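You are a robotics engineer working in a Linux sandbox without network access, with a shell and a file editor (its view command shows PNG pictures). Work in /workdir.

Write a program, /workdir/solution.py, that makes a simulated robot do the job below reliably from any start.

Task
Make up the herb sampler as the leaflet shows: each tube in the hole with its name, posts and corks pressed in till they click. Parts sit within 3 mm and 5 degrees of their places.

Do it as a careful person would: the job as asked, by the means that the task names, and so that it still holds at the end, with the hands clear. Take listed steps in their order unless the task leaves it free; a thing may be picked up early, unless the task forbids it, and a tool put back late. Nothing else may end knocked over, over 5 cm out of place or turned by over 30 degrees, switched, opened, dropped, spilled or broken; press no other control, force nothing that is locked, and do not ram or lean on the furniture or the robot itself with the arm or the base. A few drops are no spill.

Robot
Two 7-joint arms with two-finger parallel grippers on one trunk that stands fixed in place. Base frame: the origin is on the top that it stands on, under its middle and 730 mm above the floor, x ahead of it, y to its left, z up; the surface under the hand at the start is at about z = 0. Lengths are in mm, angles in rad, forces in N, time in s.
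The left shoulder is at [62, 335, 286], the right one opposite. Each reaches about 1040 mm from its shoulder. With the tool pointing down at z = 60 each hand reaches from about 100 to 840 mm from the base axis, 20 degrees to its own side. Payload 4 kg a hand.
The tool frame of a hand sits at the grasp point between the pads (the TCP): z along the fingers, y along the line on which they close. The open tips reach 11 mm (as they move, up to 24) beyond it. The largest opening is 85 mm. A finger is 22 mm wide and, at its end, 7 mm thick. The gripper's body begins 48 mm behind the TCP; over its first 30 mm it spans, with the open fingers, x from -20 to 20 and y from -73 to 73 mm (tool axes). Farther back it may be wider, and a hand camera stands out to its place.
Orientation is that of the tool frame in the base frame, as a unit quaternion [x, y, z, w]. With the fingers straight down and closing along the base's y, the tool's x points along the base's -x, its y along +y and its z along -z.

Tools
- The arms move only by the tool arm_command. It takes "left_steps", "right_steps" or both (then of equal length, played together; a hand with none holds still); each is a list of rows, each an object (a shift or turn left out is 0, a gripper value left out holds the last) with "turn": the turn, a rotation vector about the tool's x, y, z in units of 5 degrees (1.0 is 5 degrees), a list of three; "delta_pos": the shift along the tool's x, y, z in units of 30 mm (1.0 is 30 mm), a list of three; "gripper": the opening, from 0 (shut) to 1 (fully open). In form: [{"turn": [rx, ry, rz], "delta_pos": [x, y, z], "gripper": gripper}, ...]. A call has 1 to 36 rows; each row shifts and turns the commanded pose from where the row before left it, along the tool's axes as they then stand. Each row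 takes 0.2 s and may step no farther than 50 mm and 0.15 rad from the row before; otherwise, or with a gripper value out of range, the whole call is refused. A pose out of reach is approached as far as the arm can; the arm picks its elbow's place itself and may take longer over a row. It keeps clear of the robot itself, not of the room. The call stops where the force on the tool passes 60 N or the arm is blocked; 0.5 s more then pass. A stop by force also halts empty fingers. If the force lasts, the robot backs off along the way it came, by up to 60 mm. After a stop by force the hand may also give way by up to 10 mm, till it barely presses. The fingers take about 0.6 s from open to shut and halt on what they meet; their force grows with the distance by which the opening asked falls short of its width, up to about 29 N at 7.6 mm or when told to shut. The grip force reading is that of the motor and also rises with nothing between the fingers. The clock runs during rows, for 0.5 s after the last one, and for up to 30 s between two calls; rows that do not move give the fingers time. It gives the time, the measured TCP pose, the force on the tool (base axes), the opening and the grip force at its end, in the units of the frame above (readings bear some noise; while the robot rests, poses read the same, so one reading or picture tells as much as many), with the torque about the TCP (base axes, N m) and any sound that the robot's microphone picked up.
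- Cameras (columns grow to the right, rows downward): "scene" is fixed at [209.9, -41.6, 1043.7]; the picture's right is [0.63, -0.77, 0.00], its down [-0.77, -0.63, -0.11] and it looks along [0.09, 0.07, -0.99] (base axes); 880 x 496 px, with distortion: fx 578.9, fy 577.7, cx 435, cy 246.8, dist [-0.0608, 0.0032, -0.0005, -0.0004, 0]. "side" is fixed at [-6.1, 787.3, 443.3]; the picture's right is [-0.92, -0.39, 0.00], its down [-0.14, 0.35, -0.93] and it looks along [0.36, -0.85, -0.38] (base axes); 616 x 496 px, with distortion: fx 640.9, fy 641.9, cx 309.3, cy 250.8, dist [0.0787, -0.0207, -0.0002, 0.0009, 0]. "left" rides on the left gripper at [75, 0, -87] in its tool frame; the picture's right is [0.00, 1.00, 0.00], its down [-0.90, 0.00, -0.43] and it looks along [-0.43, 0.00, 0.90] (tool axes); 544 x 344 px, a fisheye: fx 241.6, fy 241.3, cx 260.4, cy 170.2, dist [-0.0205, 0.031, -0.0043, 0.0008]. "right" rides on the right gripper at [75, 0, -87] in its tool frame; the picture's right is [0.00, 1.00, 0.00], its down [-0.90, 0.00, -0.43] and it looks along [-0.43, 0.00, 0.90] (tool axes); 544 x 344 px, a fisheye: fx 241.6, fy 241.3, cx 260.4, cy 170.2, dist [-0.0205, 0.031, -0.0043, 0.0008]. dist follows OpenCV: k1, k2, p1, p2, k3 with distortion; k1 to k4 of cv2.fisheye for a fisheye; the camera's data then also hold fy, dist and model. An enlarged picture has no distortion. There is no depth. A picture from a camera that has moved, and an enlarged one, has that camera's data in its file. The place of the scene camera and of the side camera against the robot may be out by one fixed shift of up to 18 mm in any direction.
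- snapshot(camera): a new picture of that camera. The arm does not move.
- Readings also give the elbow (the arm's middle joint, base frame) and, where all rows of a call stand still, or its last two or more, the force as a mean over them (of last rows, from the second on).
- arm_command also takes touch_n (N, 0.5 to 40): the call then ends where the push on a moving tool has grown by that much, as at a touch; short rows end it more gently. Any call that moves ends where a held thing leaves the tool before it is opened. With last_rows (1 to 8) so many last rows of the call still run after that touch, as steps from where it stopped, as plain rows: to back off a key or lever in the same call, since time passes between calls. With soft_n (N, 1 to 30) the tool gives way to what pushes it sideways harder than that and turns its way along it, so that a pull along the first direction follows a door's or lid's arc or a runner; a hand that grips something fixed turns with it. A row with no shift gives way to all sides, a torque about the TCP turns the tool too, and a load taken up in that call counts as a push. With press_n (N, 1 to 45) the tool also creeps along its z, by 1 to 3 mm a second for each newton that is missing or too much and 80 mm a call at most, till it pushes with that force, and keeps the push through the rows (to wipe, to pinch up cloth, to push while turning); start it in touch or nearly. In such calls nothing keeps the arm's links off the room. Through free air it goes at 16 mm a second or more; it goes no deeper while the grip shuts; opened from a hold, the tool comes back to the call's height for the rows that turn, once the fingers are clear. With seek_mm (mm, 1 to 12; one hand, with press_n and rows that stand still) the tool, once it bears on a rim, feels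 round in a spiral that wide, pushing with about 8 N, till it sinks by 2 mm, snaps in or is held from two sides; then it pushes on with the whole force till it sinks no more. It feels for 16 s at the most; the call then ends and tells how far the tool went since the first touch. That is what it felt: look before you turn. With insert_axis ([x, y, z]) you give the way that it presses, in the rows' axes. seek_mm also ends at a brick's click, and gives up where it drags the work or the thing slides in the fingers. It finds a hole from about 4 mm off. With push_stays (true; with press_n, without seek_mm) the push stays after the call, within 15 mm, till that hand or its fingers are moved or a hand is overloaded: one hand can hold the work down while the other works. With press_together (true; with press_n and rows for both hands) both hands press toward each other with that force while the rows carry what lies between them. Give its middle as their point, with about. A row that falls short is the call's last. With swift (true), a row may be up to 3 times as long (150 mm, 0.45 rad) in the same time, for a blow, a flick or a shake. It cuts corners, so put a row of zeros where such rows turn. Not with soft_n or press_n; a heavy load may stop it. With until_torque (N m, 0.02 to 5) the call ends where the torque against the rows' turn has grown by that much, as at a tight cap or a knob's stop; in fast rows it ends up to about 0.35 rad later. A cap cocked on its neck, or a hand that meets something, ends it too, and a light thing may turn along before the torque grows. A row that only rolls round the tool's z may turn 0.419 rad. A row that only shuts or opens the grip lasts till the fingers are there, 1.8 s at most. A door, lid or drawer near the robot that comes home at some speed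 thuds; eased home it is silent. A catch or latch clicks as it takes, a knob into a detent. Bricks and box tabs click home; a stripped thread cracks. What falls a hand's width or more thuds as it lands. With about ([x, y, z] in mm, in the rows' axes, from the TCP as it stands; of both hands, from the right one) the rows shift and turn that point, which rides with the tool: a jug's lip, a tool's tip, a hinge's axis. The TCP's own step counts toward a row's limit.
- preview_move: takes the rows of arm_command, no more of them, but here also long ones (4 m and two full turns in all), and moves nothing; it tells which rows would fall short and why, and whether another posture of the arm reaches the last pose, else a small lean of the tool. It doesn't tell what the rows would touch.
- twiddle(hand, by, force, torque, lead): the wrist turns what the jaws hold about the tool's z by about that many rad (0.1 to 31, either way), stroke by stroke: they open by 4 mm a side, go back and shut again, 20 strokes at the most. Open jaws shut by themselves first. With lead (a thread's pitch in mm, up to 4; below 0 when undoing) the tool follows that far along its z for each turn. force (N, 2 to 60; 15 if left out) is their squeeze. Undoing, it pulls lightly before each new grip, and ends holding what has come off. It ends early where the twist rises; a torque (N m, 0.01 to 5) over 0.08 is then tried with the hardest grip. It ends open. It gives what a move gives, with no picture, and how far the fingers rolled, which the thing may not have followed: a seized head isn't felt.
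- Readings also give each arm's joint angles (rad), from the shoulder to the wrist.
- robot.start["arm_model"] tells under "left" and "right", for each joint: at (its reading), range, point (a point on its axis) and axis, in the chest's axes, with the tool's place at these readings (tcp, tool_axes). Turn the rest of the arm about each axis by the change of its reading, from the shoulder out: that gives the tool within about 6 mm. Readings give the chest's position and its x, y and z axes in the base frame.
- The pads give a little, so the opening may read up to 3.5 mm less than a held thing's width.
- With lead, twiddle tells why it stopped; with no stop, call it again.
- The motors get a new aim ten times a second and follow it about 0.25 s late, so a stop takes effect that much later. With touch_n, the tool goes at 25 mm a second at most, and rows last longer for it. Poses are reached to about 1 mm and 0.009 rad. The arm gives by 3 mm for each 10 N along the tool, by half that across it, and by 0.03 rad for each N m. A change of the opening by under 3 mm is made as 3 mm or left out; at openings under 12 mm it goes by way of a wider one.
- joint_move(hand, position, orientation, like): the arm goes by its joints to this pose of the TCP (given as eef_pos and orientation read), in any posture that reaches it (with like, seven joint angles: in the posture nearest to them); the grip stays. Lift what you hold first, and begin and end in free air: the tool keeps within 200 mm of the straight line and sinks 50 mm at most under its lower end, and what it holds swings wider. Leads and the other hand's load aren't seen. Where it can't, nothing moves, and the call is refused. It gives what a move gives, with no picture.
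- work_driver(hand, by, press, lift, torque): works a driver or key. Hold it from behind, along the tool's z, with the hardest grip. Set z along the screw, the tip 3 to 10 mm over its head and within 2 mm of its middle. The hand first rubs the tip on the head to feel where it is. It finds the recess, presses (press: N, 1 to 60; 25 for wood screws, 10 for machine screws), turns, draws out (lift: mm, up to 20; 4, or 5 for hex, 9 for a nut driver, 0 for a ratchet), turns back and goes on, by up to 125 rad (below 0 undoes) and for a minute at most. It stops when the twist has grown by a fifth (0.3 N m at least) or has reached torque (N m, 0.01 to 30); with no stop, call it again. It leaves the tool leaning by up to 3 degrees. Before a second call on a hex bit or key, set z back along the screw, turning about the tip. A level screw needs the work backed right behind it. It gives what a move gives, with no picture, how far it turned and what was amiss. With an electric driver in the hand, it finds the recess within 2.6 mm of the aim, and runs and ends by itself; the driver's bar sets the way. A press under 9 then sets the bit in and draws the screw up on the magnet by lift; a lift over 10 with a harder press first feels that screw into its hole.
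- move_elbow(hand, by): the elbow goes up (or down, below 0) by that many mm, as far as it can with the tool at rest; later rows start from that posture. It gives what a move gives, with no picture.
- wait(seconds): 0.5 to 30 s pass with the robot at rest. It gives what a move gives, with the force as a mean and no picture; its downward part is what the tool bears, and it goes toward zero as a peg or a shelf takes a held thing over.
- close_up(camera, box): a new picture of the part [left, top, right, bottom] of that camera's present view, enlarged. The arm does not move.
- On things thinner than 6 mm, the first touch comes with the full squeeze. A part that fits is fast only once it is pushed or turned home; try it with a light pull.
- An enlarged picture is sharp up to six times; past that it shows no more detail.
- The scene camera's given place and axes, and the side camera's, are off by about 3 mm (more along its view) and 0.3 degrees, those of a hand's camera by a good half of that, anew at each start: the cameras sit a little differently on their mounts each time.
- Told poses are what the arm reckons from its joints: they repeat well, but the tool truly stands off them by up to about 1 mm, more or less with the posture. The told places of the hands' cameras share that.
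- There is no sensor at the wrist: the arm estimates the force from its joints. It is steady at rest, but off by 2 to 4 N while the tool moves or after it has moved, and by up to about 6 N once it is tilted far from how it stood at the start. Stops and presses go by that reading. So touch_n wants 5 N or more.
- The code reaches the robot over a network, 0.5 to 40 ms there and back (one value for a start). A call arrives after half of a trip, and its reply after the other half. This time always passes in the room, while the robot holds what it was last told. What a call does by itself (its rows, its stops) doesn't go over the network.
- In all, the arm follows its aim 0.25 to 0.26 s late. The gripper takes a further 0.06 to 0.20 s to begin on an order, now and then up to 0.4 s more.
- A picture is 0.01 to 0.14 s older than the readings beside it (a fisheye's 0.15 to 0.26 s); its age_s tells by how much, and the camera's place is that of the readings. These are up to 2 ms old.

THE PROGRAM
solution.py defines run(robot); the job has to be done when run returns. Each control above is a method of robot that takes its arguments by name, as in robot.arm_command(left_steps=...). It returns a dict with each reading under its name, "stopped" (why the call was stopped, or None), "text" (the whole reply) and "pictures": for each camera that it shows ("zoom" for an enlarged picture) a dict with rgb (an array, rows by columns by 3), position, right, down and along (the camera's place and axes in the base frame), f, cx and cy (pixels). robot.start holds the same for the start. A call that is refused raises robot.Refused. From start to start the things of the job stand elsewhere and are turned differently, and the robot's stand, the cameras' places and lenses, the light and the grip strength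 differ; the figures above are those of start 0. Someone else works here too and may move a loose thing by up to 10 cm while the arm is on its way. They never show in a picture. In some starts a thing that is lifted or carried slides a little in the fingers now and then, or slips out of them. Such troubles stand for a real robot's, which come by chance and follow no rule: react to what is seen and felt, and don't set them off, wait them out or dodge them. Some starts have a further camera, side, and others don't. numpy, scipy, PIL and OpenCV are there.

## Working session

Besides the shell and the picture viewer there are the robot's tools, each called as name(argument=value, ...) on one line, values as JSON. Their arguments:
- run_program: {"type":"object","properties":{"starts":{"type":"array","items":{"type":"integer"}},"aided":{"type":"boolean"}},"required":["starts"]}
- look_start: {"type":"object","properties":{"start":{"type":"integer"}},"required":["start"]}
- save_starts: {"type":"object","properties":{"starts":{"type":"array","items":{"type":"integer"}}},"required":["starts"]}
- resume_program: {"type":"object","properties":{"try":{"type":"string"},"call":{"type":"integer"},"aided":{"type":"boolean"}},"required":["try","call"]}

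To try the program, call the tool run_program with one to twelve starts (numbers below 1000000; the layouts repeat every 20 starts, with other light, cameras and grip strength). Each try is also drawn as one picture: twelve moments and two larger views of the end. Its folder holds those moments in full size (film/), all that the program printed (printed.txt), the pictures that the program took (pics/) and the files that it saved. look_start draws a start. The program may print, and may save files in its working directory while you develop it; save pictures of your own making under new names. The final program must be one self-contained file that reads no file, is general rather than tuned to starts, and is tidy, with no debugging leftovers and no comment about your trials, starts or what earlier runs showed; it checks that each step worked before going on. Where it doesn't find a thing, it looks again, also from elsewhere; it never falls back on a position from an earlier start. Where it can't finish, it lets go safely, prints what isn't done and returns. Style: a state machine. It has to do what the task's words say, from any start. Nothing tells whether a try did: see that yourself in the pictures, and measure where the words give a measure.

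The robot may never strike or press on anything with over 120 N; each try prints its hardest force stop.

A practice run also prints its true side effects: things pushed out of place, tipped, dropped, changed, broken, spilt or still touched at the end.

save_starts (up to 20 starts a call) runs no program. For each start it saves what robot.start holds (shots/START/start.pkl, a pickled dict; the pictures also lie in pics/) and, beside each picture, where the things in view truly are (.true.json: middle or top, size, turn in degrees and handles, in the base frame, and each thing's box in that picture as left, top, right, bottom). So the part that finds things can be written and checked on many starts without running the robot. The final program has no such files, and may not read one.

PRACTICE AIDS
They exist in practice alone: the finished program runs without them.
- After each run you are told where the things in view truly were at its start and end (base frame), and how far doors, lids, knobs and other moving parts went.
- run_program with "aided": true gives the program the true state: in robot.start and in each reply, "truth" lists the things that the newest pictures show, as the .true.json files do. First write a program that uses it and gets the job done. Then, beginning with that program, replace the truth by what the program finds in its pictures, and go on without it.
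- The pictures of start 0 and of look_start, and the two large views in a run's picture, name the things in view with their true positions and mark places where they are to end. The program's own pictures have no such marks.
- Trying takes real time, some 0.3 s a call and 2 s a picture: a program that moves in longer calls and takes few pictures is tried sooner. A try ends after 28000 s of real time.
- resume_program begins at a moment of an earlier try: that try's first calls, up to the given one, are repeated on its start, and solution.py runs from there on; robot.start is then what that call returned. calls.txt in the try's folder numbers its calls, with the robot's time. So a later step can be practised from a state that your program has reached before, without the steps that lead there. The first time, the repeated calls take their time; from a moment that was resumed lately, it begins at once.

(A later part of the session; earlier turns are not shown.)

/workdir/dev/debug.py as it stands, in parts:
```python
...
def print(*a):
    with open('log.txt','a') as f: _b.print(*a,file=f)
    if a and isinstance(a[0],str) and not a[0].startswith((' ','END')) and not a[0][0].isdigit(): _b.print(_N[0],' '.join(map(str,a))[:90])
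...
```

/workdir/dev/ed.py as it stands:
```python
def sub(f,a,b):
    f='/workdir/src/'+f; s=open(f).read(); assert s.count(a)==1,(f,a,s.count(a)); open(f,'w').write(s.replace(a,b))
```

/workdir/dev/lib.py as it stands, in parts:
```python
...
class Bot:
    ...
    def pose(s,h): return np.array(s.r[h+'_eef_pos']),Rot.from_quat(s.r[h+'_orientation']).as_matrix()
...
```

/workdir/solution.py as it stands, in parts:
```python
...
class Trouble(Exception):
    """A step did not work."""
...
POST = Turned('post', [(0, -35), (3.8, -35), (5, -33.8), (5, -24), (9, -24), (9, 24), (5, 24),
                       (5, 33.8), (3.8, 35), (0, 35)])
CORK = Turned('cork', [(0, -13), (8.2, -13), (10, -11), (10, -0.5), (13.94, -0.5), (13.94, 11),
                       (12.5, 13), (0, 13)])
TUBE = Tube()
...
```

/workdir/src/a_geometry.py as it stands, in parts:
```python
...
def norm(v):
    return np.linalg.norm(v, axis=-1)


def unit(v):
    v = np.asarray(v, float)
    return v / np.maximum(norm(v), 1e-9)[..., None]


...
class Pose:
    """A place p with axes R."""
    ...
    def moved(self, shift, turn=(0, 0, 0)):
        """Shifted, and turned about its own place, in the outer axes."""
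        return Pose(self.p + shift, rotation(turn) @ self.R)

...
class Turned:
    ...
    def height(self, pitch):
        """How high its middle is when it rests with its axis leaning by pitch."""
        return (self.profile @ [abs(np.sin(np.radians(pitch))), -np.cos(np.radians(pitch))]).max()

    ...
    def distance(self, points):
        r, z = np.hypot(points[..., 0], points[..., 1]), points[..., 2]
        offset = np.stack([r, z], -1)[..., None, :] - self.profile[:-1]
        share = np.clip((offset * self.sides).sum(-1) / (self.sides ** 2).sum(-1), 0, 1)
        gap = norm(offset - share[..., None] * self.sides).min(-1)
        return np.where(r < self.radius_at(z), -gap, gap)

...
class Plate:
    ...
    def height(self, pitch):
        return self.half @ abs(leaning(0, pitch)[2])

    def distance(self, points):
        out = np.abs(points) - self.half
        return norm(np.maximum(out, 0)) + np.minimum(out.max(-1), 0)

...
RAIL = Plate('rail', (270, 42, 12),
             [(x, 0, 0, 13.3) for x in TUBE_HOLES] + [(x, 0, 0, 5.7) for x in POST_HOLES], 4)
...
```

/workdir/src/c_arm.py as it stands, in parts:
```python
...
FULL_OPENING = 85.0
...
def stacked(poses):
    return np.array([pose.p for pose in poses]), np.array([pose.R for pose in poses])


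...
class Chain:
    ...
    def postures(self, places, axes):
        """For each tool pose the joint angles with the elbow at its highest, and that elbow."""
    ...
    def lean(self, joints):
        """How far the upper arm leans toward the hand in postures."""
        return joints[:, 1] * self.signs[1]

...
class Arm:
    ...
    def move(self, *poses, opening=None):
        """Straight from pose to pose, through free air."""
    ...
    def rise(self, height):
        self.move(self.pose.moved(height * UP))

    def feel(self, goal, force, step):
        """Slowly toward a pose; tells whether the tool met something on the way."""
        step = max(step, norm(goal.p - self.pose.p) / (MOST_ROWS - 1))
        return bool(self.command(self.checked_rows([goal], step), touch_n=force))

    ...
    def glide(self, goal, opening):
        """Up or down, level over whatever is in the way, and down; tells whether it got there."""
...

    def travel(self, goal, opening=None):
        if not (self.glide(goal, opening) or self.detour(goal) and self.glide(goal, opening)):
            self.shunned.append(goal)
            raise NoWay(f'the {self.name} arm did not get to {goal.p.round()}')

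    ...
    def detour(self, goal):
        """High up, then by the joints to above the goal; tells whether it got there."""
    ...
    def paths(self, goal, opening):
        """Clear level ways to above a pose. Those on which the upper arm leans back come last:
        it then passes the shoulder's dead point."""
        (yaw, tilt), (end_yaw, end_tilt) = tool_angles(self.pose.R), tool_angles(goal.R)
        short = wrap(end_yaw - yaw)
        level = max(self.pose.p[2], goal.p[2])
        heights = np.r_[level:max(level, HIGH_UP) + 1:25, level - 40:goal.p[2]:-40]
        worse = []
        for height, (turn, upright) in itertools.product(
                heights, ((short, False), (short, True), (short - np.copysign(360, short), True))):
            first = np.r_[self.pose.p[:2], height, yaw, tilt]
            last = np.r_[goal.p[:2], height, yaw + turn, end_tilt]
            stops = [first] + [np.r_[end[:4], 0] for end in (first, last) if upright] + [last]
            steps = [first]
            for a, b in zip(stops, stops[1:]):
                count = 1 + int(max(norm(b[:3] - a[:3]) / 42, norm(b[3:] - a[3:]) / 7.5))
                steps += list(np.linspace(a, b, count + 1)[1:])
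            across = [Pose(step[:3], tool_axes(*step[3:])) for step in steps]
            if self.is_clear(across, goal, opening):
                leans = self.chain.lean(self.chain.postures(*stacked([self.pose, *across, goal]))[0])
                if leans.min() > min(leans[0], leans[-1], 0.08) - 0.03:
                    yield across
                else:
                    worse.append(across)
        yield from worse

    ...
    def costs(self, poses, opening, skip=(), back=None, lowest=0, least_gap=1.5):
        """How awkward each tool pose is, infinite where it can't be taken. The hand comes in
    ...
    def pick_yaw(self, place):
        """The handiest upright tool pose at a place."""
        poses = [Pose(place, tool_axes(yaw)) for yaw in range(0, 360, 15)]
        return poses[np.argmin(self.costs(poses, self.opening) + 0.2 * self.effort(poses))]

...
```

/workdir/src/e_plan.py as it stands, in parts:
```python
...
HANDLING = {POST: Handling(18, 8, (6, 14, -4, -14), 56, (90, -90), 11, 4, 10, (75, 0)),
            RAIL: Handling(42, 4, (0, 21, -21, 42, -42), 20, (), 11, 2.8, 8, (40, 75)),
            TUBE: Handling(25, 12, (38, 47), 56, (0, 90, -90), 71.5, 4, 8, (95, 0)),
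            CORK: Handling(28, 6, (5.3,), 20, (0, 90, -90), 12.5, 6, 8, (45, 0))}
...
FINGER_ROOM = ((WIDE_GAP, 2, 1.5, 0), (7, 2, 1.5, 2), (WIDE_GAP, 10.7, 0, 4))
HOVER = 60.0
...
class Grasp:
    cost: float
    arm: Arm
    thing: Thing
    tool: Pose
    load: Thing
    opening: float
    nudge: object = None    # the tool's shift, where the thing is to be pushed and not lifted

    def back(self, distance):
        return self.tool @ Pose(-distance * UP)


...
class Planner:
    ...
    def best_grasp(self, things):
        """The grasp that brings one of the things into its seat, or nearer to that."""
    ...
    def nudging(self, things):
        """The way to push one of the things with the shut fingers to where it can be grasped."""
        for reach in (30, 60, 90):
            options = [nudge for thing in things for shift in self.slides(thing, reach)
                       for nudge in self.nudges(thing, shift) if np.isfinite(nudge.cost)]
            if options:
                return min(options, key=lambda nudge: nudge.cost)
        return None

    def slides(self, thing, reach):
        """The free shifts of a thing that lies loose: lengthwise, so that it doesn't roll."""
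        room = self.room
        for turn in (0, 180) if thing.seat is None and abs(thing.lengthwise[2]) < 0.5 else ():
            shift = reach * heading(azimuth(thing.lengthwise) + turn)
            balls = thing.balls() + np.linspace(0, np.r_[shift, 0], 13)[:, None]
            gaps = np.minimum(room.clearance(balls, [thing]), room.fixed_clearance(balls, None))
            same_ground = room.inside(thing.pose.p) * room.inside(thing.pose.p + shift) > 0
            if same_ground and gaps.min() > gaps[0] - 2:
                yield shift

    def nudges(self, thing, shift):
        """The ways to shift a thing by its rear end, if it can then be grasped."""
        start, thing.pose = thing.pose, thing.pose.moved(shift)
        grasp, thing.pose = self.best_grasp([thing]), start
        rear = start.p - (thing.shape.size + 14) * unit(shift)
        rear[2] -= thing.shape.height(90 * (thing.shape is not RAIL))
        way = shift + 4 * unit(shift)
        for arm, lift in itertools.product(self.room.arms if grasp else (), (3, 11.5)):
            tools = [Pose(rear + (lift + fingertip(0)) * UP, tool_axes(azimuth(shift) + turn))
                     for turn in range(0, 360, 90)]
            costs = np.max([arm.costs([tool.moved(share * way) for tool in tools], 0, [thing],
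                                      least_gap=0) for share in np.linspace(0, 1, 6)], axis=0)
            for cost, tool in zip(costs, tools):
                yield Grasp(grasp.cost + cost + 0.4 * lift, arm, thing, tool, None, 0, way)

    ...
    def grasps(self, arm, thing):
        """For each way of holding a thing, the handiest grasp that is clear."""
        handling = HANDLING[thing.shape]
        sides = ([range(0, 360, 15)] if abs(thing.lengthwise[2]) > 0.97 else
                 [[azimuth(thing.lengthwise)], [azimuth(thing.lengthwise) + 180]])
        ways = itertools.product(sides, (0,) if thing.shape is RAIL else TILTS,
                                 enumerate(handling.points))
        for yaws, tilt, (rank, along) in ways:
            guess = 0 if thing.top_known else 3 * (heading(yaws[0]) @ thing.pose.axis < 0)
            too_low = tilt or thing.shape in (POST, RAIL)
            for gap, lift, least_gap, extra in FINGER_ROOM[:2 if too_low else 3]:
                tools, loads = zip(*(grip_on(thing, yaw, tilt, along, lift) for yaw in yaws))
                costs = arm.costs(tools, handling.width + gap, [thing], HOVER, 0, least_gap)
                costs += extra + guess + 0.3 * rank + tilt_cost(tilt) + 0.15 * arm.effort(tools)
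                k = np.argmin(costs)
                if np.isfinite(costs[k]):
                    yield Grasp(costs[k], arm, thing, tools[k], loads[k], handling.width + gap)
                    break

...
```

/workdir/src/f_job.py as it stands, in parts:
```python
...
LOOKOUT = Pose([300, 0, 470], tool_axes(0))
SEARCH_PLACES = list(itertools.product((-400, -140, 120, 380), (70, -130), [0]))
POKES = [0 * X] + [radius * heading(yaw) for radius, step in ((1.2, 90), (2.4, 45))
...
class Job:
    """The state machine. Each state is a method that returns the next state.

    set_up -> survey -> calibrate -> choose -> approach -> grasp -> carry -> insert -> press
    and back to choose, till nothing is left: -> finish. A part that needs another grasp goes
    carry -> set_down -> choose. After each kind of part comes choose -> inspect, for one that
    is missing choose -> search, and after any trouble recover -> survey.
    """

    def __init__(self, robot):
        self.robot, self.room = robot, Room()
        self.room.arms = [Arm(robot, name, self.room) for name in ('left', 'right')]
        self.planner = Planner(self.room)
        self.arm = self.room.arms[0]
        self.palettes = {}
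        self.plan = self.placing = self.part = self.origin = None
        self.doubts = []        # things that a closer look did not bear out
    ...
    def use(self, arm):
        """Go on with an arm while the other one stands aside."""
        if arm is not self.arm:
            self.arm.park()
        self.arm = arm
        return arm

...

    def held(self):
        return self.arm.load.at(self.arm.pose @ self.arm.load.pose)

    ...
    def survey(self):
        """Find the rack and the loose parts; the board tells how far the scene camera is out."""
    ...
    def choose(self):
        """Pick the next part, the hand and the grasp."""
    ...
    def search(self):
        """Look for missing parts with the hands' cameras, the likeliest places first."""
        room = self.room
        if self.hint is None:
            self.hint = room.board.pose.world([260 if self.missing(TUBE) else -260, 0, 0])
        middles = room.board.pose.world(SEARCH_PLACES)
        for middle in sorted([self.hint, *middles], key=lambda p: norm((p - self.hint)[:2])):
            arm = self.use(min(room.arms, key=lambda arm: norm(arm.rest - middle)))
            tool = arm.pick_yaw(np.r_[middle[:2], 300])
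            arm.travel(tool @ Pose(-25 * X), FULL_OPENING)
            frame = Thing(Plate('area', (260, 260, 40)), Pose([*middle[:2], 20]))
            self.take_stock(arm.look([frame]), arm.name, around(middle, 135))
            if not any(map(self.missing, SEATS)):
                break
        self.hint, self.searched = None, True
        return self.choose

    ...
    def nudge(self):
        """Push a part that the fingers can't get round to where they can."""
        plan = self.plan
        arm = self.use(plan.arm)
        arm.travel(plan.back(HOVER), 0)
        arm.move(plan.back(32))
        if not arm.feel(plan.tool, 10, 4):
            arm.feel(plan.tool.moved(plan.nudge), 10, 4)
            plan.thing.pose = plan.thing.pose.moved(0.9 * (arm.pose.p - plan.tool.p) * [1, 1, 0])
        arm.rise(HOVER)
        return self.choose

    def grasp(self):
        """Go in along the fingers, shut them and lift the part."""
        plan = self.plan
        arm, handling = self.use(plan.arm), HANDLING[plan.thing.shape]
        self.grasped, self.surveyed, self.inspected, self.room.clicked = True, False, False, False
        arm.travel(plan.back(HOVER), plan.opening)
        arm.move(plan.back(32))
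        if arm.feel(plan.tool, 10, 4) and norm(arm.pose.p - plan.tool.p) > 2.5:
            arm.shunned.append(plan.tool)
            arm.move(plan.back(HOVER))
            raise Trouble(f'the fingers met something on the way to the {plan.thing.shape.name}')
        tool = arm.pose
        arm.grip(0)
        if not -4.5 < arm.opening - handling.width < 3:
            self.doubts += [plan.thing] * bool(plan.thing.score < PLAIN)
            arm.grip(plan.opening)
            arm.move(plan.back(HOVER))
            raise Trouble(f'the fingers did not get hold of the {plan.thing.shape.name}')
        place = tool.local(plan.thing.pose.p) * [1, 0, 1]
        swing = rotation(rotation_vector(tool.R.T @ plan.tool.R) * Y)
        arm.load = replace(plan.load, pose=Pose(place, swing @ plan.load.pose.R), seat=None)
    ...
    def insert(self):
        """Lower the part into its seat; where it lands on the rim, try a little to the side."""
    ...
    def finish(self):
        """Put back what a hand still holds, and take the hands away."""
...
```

View /workdir/pics/a.png

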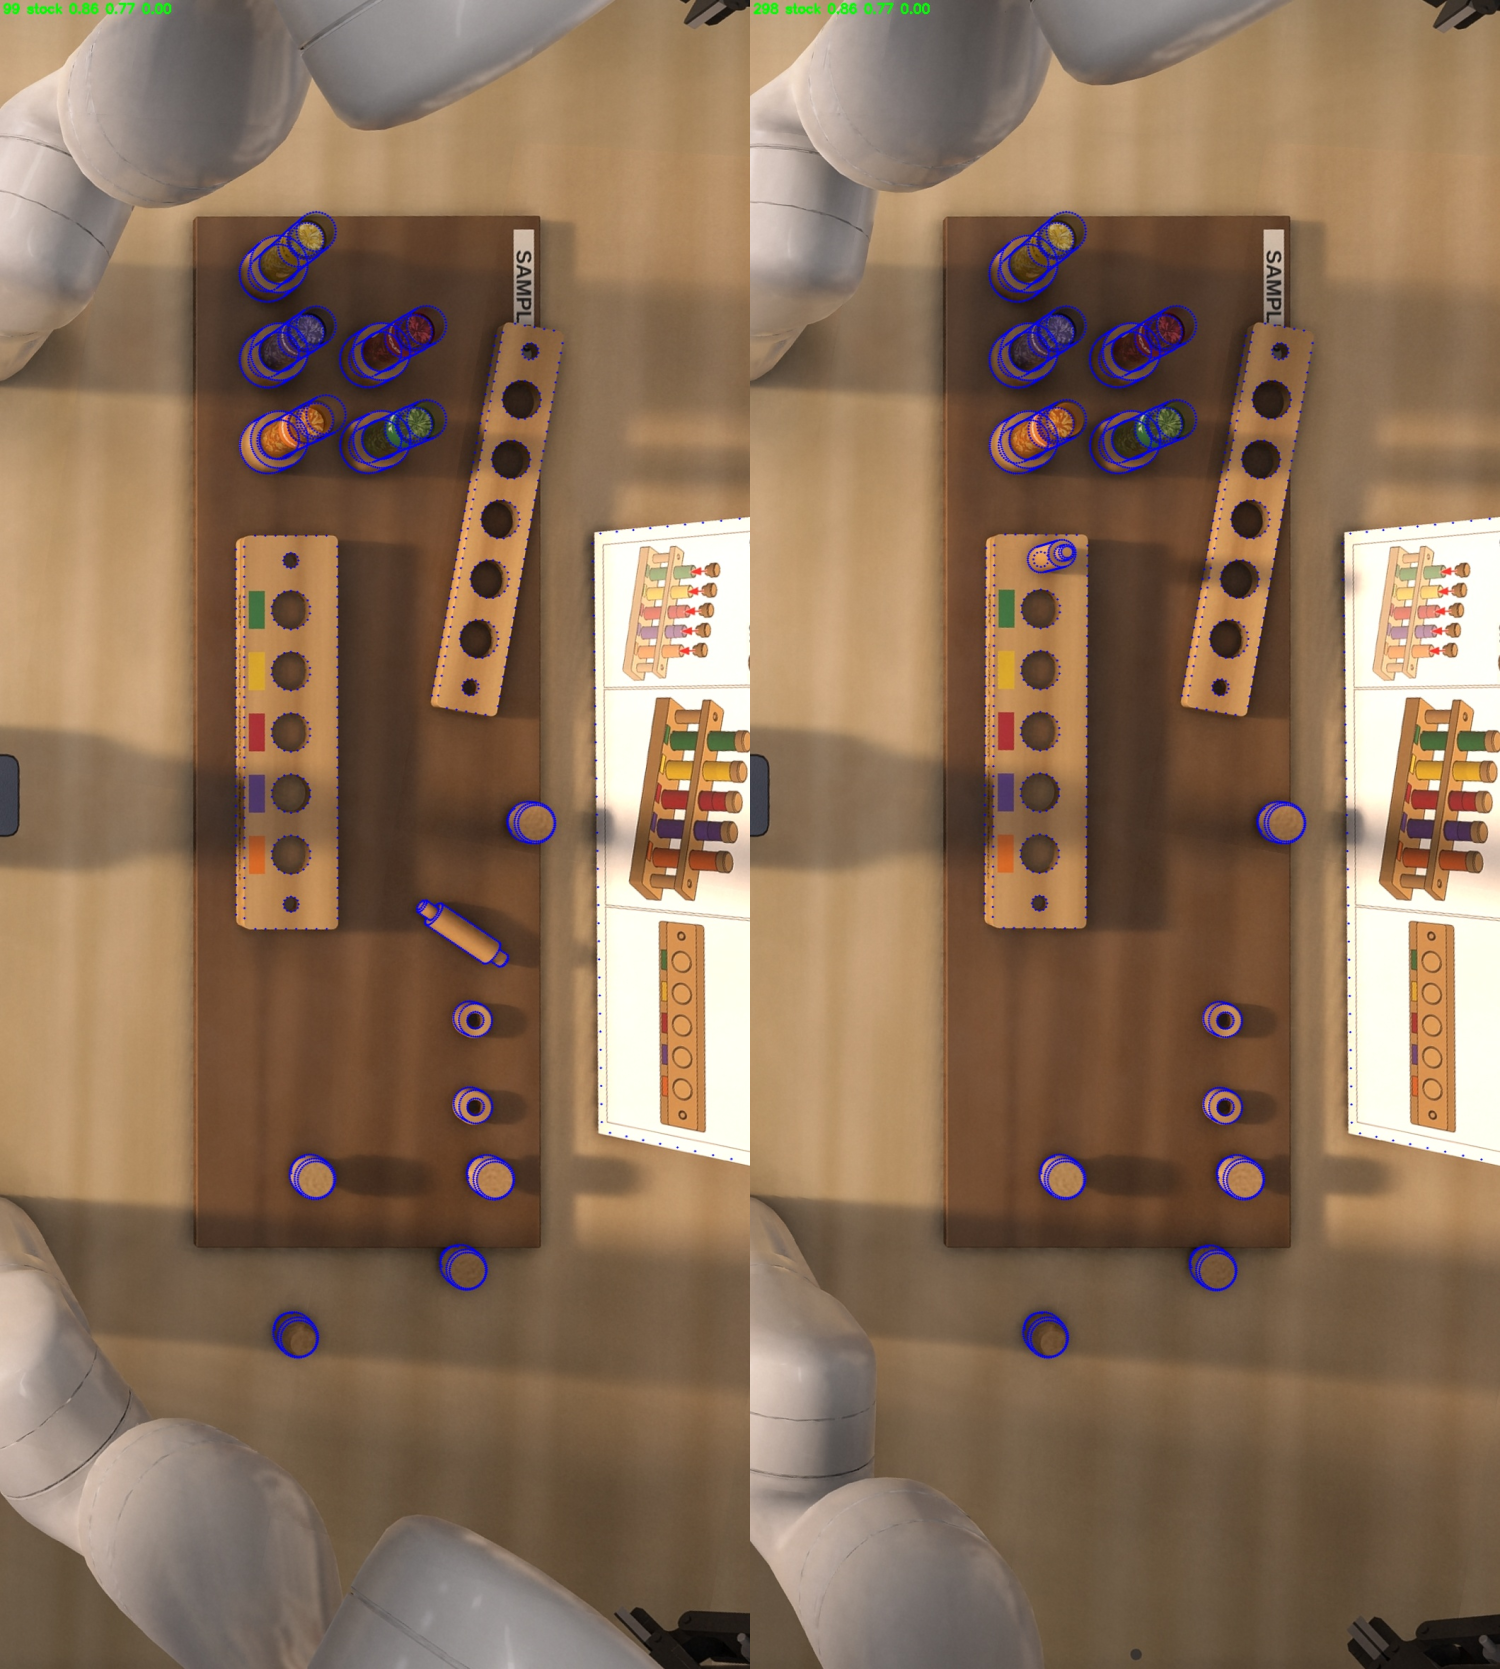

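```bash
cd /workdir && ls runs/051_start77/v*stock.jpg | tail -3; ls runs/051_start521/v*stock.jpg | tail -3;  grep -n -v -E '^    (tube|cork|rail) ' runs/051_start77/log.txt | cut -c1-170 | sed -n '18,70p'; python3 - <<'E'
import cv2,glob,numpy as np
a=cv2.imread(sorted(glob.glob('/workdir/runs/051_start77/v*stock.jpg'))[-1]); b=cv2.imread(sorted(glob.glob('/workdir/runs/051_start521/v*stock.jpg'))[-1])
print(a.shape,b.shape)
def c(i): return i[250:1400] if i.shape[0]>1500 else cv2.resize(i,(1060,1150))
cv2.imwrite('/workdir/pics/a.png',cv2.resize(np.hstack([c(a),c(b)]),None,fx=.7,fy=.7,interpolation=cv2.INTER_AREA))
E
```

```text
runs/051_start77/v091_stock.jpg
runs/051_start77/v092_stock.jpg
runs/051_start77/v093_stock.jpg
runs/051_start521/v140_stock.jpg
runs/051_start521/v146_stock.jpg
runs/051_start521/v147_stock.jpg
29:95 t112 c16 CARRY
30:    placing 2.7 seat 1 [238.  -72.4  61.7] (-165,-52)
31:    load w17.9 [-0.89  0.45 -0.35] [-0.1 -0.2  0.1] sc 0.67 
32:101 t121 c17 INSERT
33:    rack [ 0.45 -0.73  0.  ] 0.15 deg sc 0.80
34:       F [-0.1, 1.9, 1.0]
35:    feel 10N from [-0.28  0.11 21.76] to [0.02 0.41 7.66] TOUCH
36:109 t130 c17 CHOOSE
37:109 t130 c17 PRESS
38:       F [-1.7, 2.3, -0.1]
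39:    feel 24N from [-0.47 -0.12 21.45] to [ 0.33  0.48 13.65] TOUCH
40:117 t140 c17 CHOOSE
41:    plan 11.7 left [ 372.5 -256.2   37.8] (39,38) open 32 post [ 360.1 -266.3   18.9] tilt 90.0 az -141 sc 0.81 herb None
42:117 t140 c18 APPROACH
43:    seen post [ 358.3 -265.    18.1] tilt 90.0 az -141 sc 0.80 moved [-1.7  1.3 -0.8] 
44:    plan 11.0 left [ 370.8 -255.    36.9] (39,38) open 32 post [ 358.3 -265.    18.1] tilt 90.0 az -141 sc 0.80 herb None
45:129 t162 c19 GRASP
46:       F [2.7, 0.7, 1.5]
47:    feel 10N from [15.28 12.5  25.46] to [-0.82 -0.   -0.74] 
48:135 t169 c19 CARRY
49:    placing 2.0 seat 0 [229.1 142.1  71.3] (-240,-51)
50:INJECT drop post [220. 158. 130.]
51:carry: a post slipped out of the fingers
52:139 t176 c19 RECOVER
53:141 t178 c19 SURVEY
65:    post [267.8 134.5  18.9] tilt 90.0 az -73 sc 0.55 
66:160 t184 c28 CALIBRATE
67:    fix [array([-0.51,  0.59, -1.09]), array([-0.97, -0.52,  1.05])] base [220.3  41.6  21. ] tilt 0.0 az -90 sc 0.89 board [280.2  41.    5. ] tilt 0.0 az 90 sc 0.67
68:160 t184 c28 CHOOSE
69:    plan 21.6 left [235.  -68.   66.7] (30,45) open 32 post [220.5 -76.4  56. ] tilt 180.0 az -90 sc 0.67 herb None
70:160 t184 c31 APPROACH
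71:    seen post [220.3 -76.7  55.7] tilt 180.0 az -90 sc 0.59 moved [-0.1 -0.3 -0.3] 
72:    plan 21.2 left [234.8 -68.3  66.4] (30,45) open 32 post [220.3 -76.7  55.7] tilt 180.0 az -90 sc 0.59 herb None
73:167 t206 c34 GRASP
74:       F [1.2, 1.7, 0.1]
75:    feel 10N from [18.78 11.   22.87] to [-0.32  0.7  -0.13] 
76:    rack [-0.48 -0.17  0.  ] 0.38 deg sc 0.66
77:175 t216 c34 CARRY
78:    placing 6.4 seat None [450.8 360.   25.8] (90,-45)
79:    load w17.7 [ 1.42 -0.34  0.64] [-0.  0. -0.] sc 0.74 
80:185 t228 c35 SET_DOWN
81:       F [0.0, 0.2, 2.2]
82:    feel 7N from [-0.29 -0.74 13.22] to [0.41 0.26 0.62] 
83:189 t233 c35 CHOOSE
84:    plan 2.8 left [450.8 388.1  26.9] (-90,-45) open 32 post [450.8 370.7   9. ] tilt 90.0 az 90 sc 0.74 herb None
85:189 t233 c36 APPROACH
86:    seen post [451.  371.4   9. ] tilt 90.0 az 90 sc 0.76 moved [ 0.2  0.8 -0. ] 
87:    plan 2.6 left [451.  388.9  26.9] (-90,-45) open 32 post [451.  371.4   9. ] tilt 90.0 az 90 sc 0.76 herb None
88:196 t246 c36 GRASP
89:       F [1.7, 2.8, 1.9]
90:    feel 10N from [ 0.04 22.31 22.61] to [0.54 0.11 0.11] 
91:202 t252 c36 CARRY
92:    placing 1.0 seat 1 [236.  -67.3  73.5] (30,45)
(2360, 1060, 3) (2360, 1060, 3)
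```

View /workdir/pics/a.png

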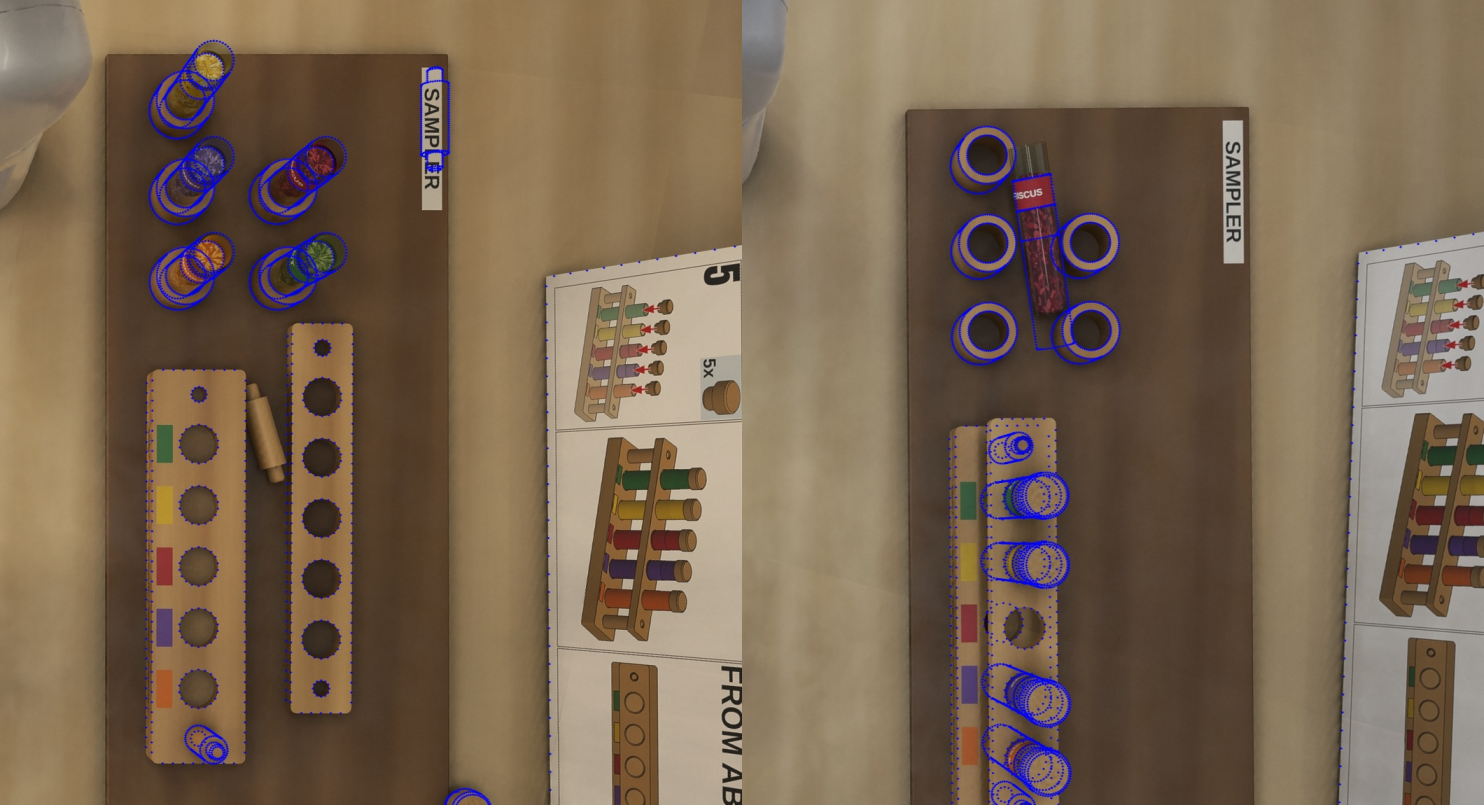

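```bash
cd /workdir && cat dev/ed.py && cp -r src dev/src_051 && python3 - <<'E'
import sys; sys.path.insert(0,'dev')
from ed import sub
sub('e_plan.py','''    nudge: object = None    # the tool's shift, where the thing is to be pushed and not lifted
''','''    nudge: object = None    # the tool's shift, where it is first to push something with shut fingers
''')
sub('e_plan.py','''        """The way to push one of the things with the shut fingers to where it can be grasped."""
        for reach in (30, 60, 90):
            options = [nudge for thing in things for shift in self.slides(thing, reach)
                       for nudge in self.nudges(thing, shift) if np.isfinite(nudge.cost)]
''','''        """The way to push one of the things, or the rail beside it, so that it can be grasped."""
        pairs = [(thing, pushed) for thing in things for pushed in self.room.things
                 if pushed is thing or pushed.shape is RAIL and pushed.distance(thing.pose.p) < 50]
        for reach in (30, 60, 90):
            options = [nudge for thing, pushed in pairs for shift in self.slides(pushed, reach)
                       for nudge in self.nudges(thing, pushed, shift) if np.isfinite(nudge.cost)]
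''')
sub('e_plan.py','''        """The free shifts of a thing that lies loose: lengthwise, so that it doesn't roll."""
        room = self.room
        for turn in (0, 180) if thing.seat is None and abs(thing.lengthwise[2]) < 0.5 else ():
''','''        """The free shifts of a thing that lies loose; a round one would roll if pushed sideways."""
        room, lies = self.room, thing.seat is None and abs(thing.lengthwise[2]) < 0.5
        for turn in range(0, 360, 90 if thing.shape is RAIL else 180) if lies else ():
''')
sub('e_plan.py','''    def nudges(self, thing, shift):
        """The ways to shift a thing by its rear end, if it can then be grasped."""
        start, thing.pose = thing.pose, thing.pose.moved(shift)
        grasp, thing.pose = self.best_grasp([thing]), start
        rear = start.p - (thing.shape.size + 14) * unit(shift)
        rear[2] -= thing.shape.height(90 * (thing.shape is not RAIL))
''','''    def nudges(self, thing, pushed, shift):
        """The ways to shift something from behind, if a thing can then be grasped."""
        start, pushed.pose = pushed.pose, pushed.pose.moved(shift)
        grasp, pushed.pose = self.best_grasp([thing]), start
        shape, lengthwise = pushed.shape, abs(unit(shift) @ pushed.lengthwise) > 0.5
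        rear = start.p - ((shape.size if lengthwise else shape.radius) + 14) * unit(shift)
        rear[2] -= shape.height(90 * (shape is not RAIL))
''')
sub('e_plan.py','''for tool in tools], 0, [thing],
''','''for tool in tools], 0, [pushed],
''')
sub('f_job.py','''        """Push a part that the fingers can't get round to where they can."""
        plan = self.plan
        arm = self.use(plan.arm)
        arm.travel(plan.back(HOVER), 0)
        arm.move(plan.back(32))
        if not arm.feel(plan.tool, 10, 4):
            arm.feel(plan.tool.moved(plan.nudge), 10, 4)
            plan.thing.pose = plan.thing.pose.moved(0.9 * (arm.pose.p - plan.tool.p) * [1, 1, 0])
        arm.rise(HOVER)
        return self.choose
''','''        """Make room round a part that the fingers can't get at, and see what came of it."""
        plan = self.plan
        arm = self.use(plan.arm)
        arm.travel(plan.back(HOVER), 0)
        arm.move(plan.back(32))
        if not arm.feel(plan.tool, 10, 4):
            arm.feel(plan.tool.moved(plan.nudge), 10, 4)
        arm.rise(HOVER)
        return self.survey
''')
sub('f_job.py','''SEARCH_PLACES = list(itertools.product((-400, -140, 120, 380), (70, -130), [0]))''',
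'''SEARCH_PLACES = list(itertools.product(range(-520, 521, 260), (270, 70, -130), [0]))''')
sub('f_job.py','''            arm = self.use(min(room.arms, key=lambda arm: norm(arm.rest - middle)))
            tool = arm.pick_yaw(np.r_[middle[:2], 300])
            arm.travel(tool @ Pose(-25 * X), FULL_OPENING)
''','''            arm = self.use(min(room.arms, key=lambda arm: norm(arm.rest - middle)))
            tool = arm.pick_yaw(np.r_[middle[:2], 300])
            if np.isinf(arm.costs([tool], FULL_OPENING)[0]) or not arm.gets_to(tool, FULL_OPENING):
                continue
''')
sub('c_arm.py','''    def travel(self, goal, opening=None):
        if not (self.glide(goal, opening) or self.detour(goal) and self.glide(goal, opening)):
''','''    def gets_to(self, goal, opening):
        return self.glide(goal, opening) or self.detour(goal) and self.glide(goal, opening)

    def travel(self, goal, opening=None):
        if not self.gets_to(goal, opening):
''')
sub('c_arm.py','''                leans = self.chain.lean(self.chain.postures(*stacked([self.pose, *across, goal]))[0])
''','''                joints = self.chain.postures(*stacked([self.pose, *across, goal]))[0]
                leans = self.chain.lean(joints)
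''')
E
awk 'length>100 {print FILENAME": "FNR": "$0}' src/*.py; cat dev/wedge.py; cat dev/rp.py; ls runs/051_start77/d0[0-2]*
```

```text
def sub(f,a,b):
    f='/workdir/src/'+f; s=open(f).read(); assert s.count(a)==1,(f,a,s.count(a)); open(f,'w').write(s.replace(a,b))
src/e_plan.py: 40:     nudge: object = None    # the tool's shift, where it is first to push something with shut fingers
exec(open('/workdir/dev/rp.py').read())
for f in ('d007_seen','d013_seen'):
    d=D(f'/workdir/runs/044_start633/{f}.pkl'); t=d.room.things[d.d['index']]; t.pose=d.result.pose; print(desc(t),[r.pose.p for r in d.room.all(RING)])
    yaw=azimuth(t.pose.axis)
    for y in (yaw,yaw+180):
      for gap in (14,7):
        print('yaw',round(y),'gap',gap); al=range(-28,29,4); print('    ',' '.join('%5d'%a for a in al))
        for tilt in (0,15,30,38,45,52):
            row=[]
            for a in al:
                tool,load=grip_on(t,y,tilt,a); 
                b=np.hstack([carried(hand_balls(18+gap),*stacked([tool@Pose(-k*UP)])) for k in (0,5,10,24)])
                row.append(d.room.clearance(b,[t])[0])
            print('%4d'%tilt,' '.join('%5.1f'%g for g in row))
exec(open('/workdir/dev/dv.py').read())
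SH={s.name:s for s in(BOARD,BASE,RAIL,LEAFLET,POST,CORK,TUBE,CUP,RING)}
def th(d): return d and Thing(SH[d['shape']],Pose(d['p'],d['R']),d['score'],d['hues'],d['herb'],d['top_known'],d['seat'],d['done'])
class D:
    def __init__(s,f):
        s.f=f.split('runs/')[-1]; s.d=d=pickle.load(open(f,'rb')); s.tool=Pose(*d['tool']); s._v=None
        s.room=Room(); s.room.things=[th(t) for t in d['things']]; s.room.board=th(d['board']); s.room.base=s.room.things[0]
        s.result=th(d.get('result')); s.pal={}
        for n,(w,l) in d['pal'].items(): p=Palette.__new__(Palette); p.wood,p.labels=w,l; s.pal[n]=p
    @property
    def view(s):
        if s._v is None:
            p=dict(s.d['picture']); p['rgb']=cv2.imdecode(p['rgb'],1); s._v=View(p,Pose(),s.d['blockers']); s._v.pose=Pose(*s.d['pose'])
        return s._v
def dumps(runs,tag):
    for f in sorted(glob.glob(f'/workdir/runs/{runs}/d*_{tag}.pkl')): yield D(f)
runs/051_start77/d001_stock.pkl
runs/051_start77/d002_seen.pkl
runs/051_start77/d003_seen.pkl
runs/051_start77/d004_load.pkl
runs/051_start77/d006_seen.pkl
runs/051_start77/d007_stock.pkl
runs/051_start77/d008_seen.pkl
runs/051_start77/d010_load.pkl
runs/051_start77/d011_seen.pkl
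runs/051_start77/d012_load.pkl
runs/051_start77/d014_stock.pkl
runs/051_start77/d015_seat.pkl
runs/051_start77/d016_stock.pkl
runs/051_start77/d017_stock.pkl
runs/051_start77/d018_stock.pkl
runs/051_start77/d019_stock.pkl
runs/051_start77/d020_stock.pkl
runs/051_start77/d021_stock.pkl
runs/051_start77/d022_stock.pkl
runs/051_start77/d023_stock.pkl
runs/051_start77/d024_stock.pkl
runs/051_start77/d025_stock.pkl
runs/051_start77/d026_stock.pkl
runs/051_start77/d027_stock.pkl
runs/051_start77/d028_seat.pkl
runs/051_start77/d029_stock.pkl
```

```bash
cd /workdir && python3 - <<'E'
import sys; sys.path.insert(0,'dev')
from ed import sub
sub('e_plan.py','''    nudge: object = None    # the tool's shift, where it is first to push something with shut fingers
''','''    nudge: object = None    # the tool's shift, if it is only to push something with shut fingers
''')
sub('f_job.py','''            tool = arm.pick_yaw(np.r_[middle[:2], 300])
''','''            tool = arm.pick_yaw(np.r_[middle[:2], 300]) @ Pose(-25 * X)
''')
sub('f_job.py','''        plan = self.plan
        arm = self.use(plan.arm)
        arm.travel(plan.back(HOVER), 0)
        arm.move(plan.back(32))
        if not arm.feel(plan.tool, 10, 4):
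            arm.feel(plan.tool.moved(plan.nudge), 10, 4)
        arm.rise(HOVER)
        return self.survey
''','''        self.go_in()
        self.arm.feel(self.plan.tool.moved(self.plan.nudge), 10, 4)
        self.arm.rise(HOVER)
        return self.survey
''')
sub('f_job.py','''        """Go in along the fingers, shut them and lift the part."""
        plan = self.plan
        arm, handling = self.use(plan.arm), HANDLING[plan.thing.shape]
        self.grasped, self.surveyed, self.inspected, self.room.clicked = True, False, False, False
        arm.travel(plan.back(HOVER), plan.opening)
        arm.move(plan.back(32))
        if arm.feel(plan.tool, 10, 4) and norm(arm.pose.p - plan.tool.p) > 2.5:
            arm.shunned.append(plan.tool)
            arm.move(plan.back(HOVER))
            raise Trouble(f'the fingers met something on the way to the {plan.thing.shape.name}')
        tool = arm.pose
''','''        """Bring the fingers round the part, shut them and lift it."""
        self.grasped, self.surveyed, self.inspected, self.room.clicked = True, False, False, False
        self.go_in()
        plan, arm = self.plan, self.arm
        tool, handling = arm.pose, HANDLING[plan.thing.shape]
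''')
sub('f_job.py','''    def held(self):
''','''    def go_in(self):
        """Along the fingers to the planned pose, feeling the last of the way."""
        plan = self.plan
        arm = self.use(plan.arm)
        arm.travel(plan.back(HOVER), plan.opening)
        arm.move(plan.back(32))
        if arm.feel(plan.tool, 10, 4) and norm(arm.pose.p - plan.tool.p) > 2.5:
            arm.shunned.append(plan.tool)
            arm.move(plan.back(HOVER))
            raise Trouble(f'the fingers met something on the way to the {plan.thing.shape.name}')

    def held(self):
''')
sub('f_job.py','''    and back to choose, till nothing is left: -> finish. A part that needs another grasp goes
    carry -> set_down -> choose. After each kind of part comes choose -> inspect, for one that
    is missing choose -> search, and after any trouble recover -> survey.
''','''    and back to choose, till nothing is left: -> finish. A part that needs another grasp goes
    carry -> set_down -> choose, and one that is hemmed in approach -> nudge -> survey. After
    each kind of part comes choose -> inspect, for one that is missing choose -> search, and
    after any trouble recover -> survey.
''')
sub('e_plan.py','''            too_low = tilt or thing.shape in (POST, RAIL)
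            for gap, lift, least_gap, extra in FINGER_ROOM[:2 if too_low else 3]:
''','''            may_stay_high = tilt == 0 and thing.shape in (TUBE, CORK)
            for gap, lift, least_gap, extra in FINGER_ROOM[:3 if may_stay_high else 2]:
''')
E
awk 'length>100 {print FILENAME": "FNR": "$0}' src/*.py; dev/build.sh; echo "INJECT=((POST,2),(RAIL,1),(TUBE,3),(CORK,3))" >> solution.py; cat dev/inject.py >> solution.py; python3 -m py_compile solution.py
```

```text
2121 solution.py
```

run_program(starts=[66,77])

```text
start 66: the program ran to its end; ended at 1243 s after 1196 calls; force stops 0; side effects: none; picture: runs/052_start66/film.png
truly, at the start (base frame, mm): rack rail middle [417.0, 187.0, 16.0], turned 80.0 degrees; mint tube middle [330.0, 240.0, 68.0], turned -120.0 degrees; camomile tube middle [260.0, 360.0, 68.0], turned -105.0 degrees; hibiscus tube middle [330.0, 300.0, 68.0], turned -90.0 degrees; lavender tube middle [260.0, 300.0, 68.0], turned -75.0 degrees; marigold tube middle [260.0, 240.0, 68.0], turned -60.0 degrees; rack post middle [393.0, -98.0, 19.0], turned -125.0 degrees; rack post middle [272.0, -126.0, 19.0], turned -133.0 degrees; cork stopper middle [408.0, -266.0, 23.0], turned -8.0 degrees; cork stopper middle [393.0, -331.0, 13.0], turned -160.0 degrees; cork stopper middle [286.0, -266.0, 23.0], turned 100.0 degrees; cork stopper middle [436.0, -22.0, 23.0], turned -130.0 degrees; cork stopper middle [280.0, -381.0, 13.0], turned -177.0 degrees; herb sampler leaflet middle [587.0, -30.0, 133.0], turned -90.0 degrees; rack base middle [270.0, 40.0, 21.0], turned -90.0 degrees; sampler board middle [330.0, 40.0, 19.0], turned -90.0 degrees
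truly, at the end (base frame, mm): rack rail middle [417.0, 187.0, 16.0], turned 80.0 degrees; mint tube middle [330.0, 240.0, 68.0], turned -120.0 degrees; camomile tube middle [260.0, 360.0, 68.0], turned -105.0 degrees; hibiscus tube middle [330.0, 300.0, 68.0], turned -90.0 degrees; lavender tube middle [260.0, 300.0, 68.0], turned -75.0 degrees; marigold tube middle [260.0, 240.0, 68.0], turned -60.0 degrees; rack post middle [269.0, -78.0, 56.0], turned 125.0 degrees; rack post middle [140.0, -538.0, 9.0], turned 73.0 degrees; cork stopper middle [408.0, -266.0, 23.0], turned -8.0 degrees; cork stopper middle [393.0, -331.0, 13.0], turned -160.0 degrees; cork stopper middle [286.0, -266.0, 23.0], turned 100.0 degrees; cork stopper middle [436.0, -22.0, 23.0], turned -131.0 degrees; cork stopper middle [280.0, -381.0, 13.0], turned -177.0 degrees
80 INJECT drop post [284. -98. 122.]
81 carry: a post slipped out of the fingers
285 approach: the post is not where it was
467 choose: there is no way to grasp a post
642 choose: there is no way to grasp a post
813 grasp: the fingers did not get hold of the post
859 approach: the post is not where it was
895 choose: there is no way to grasp a post
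948 approach: the post is not where it was
985 approach: the post is not where it was
1038 approach: the post is not where it was
1080 choose: there is no way to grasp a post
1124 choose: there is no way to grasp a post
1160 approach: the post is not where it was
1194 choose: there is no way to grasp a post
1196 Not done: 1 of 2 posts not in place.
1196 Not done: 1 of 1 rails not in place.
1196 Not done: 5 of 5 tubes not in place.
1196 Not done: 5 of 5 corks not in place.

start 77: the program ran to its end; ended at 971 s after 786 calls; force stops 0; side effects: none; picture: runs/052_start77/film.png
truly, at the start (base frame, mm): rack rail middle [307.0, 74.0, 16.0], turned -90.0 degrees; mint tube middle [280.0, 240.0, 68.0], turned -120.0 degrees; camomile tube middle [210.0, 360.0, 68.0], turned -105.0 degrees; hibiscus tube middle [280.0, 300.0, 68.0], turned -90.0 degrees; lavender tube middle [210.0, 300.0, 68.0], turned -75.0 degrees; marigold tube middle [210.0, 240.0, 68.0], turned -60.0 degrees; rack post middle [323.0, -138.0, 19.0], turned 93.0 degrees; rack post middle [359.0, -267.0, 19.0], turned 129.0 degrees; cork stopper middle [391.0, -208.0, 23.0], turned -17.0 degrees; cork stopper middle [306.0, -285.0, 23.0], turned 151.0 degrees; cork stopper middle [205.0, -280.0, 23.0], turned -90.0 degrees; cork stopper middle [410.0, -129.0, 13.0], turned -101.0 degrees; cork stopper middle [241.0, -231.0, 23.0], turned -135.0 degrees; herb sampler leaflet middle [568.0, 35.0, 133.0], turned -90.0 degrees; sampler board middle [280.0, 40.0, 19.0], turned -90.0 degrees; rack base middle [220.0, 40.0, 21.0], turned -90.0 degrees
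truly, at the end (base frame, mm): rack rail middle [307.0, 74.0, 16.0], turned -90.0 degrees; mint tube middle [280.0, 240.0, 68.0], turned -120.0 degrees; camomile tube middle [210.0, 360.0, 68.0], turned -105.0 degrees; hibiscus tube middle [280.0, 300.0, 68.0], turned -90.0 degrees; lavender tube middle [210.0, 300.0, 68.0], turned -75.0 degrees; marigold tube middle [210.0, 240.0, 68.0], turned -60.0 degrees; rack post middle [221.0, -77.0, 56.0], turned 42.0 degrees; rack post middle [261.0, 126.0, 19.0], turned 0.0 degrees; cork stopper middle [391.0, -208.0, 23.0], turned -17.0 degrees; cork stopper middle [306.0, -285.0, 23.0], turned 151.0 degrees; cork stopper middle [205.0, -280.0, 23.0], turned -90.0 degrees; cork stopper middle [410.0, -129.0, 13.0], turned -101.0 degrees; cork stopper middle [241.0, -231.0, 23.0], turned -135.0 degrees
137 INJECT drop post [220. 158. 131.]
138 carry: a post slipped out of the fingers
244 nudge: the fingers met something on the way to the post
273 choose: there is no way to grasp a post
426 nudge: the fingers met something on the way to the post
458 nudge: the fingers met something on the way to the post
491 nudge: the fingers met something on the way to the post
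523 nudge: the fingers met something on the way to the post
555 nudge: the fingers met something on the way to the post
587 nudge: the fingers met something on the way to the post
619 nudge: the fingers met something on the way to the post
651 nudge: the fingers met something on the way to the post
684 nudge: the fingers met something on the way to the post
749 nudge: the fingers met something on the way to the post
782 nudge: the fingers met something on the way to the post
786 Not done: 1 of 2 posts not in place.
786 Not done: 1 of 1 rails not in place.
786 Not done: 5 of 5 tubes not in place.
786 Not done: 5 of 5 corks not in place.
```

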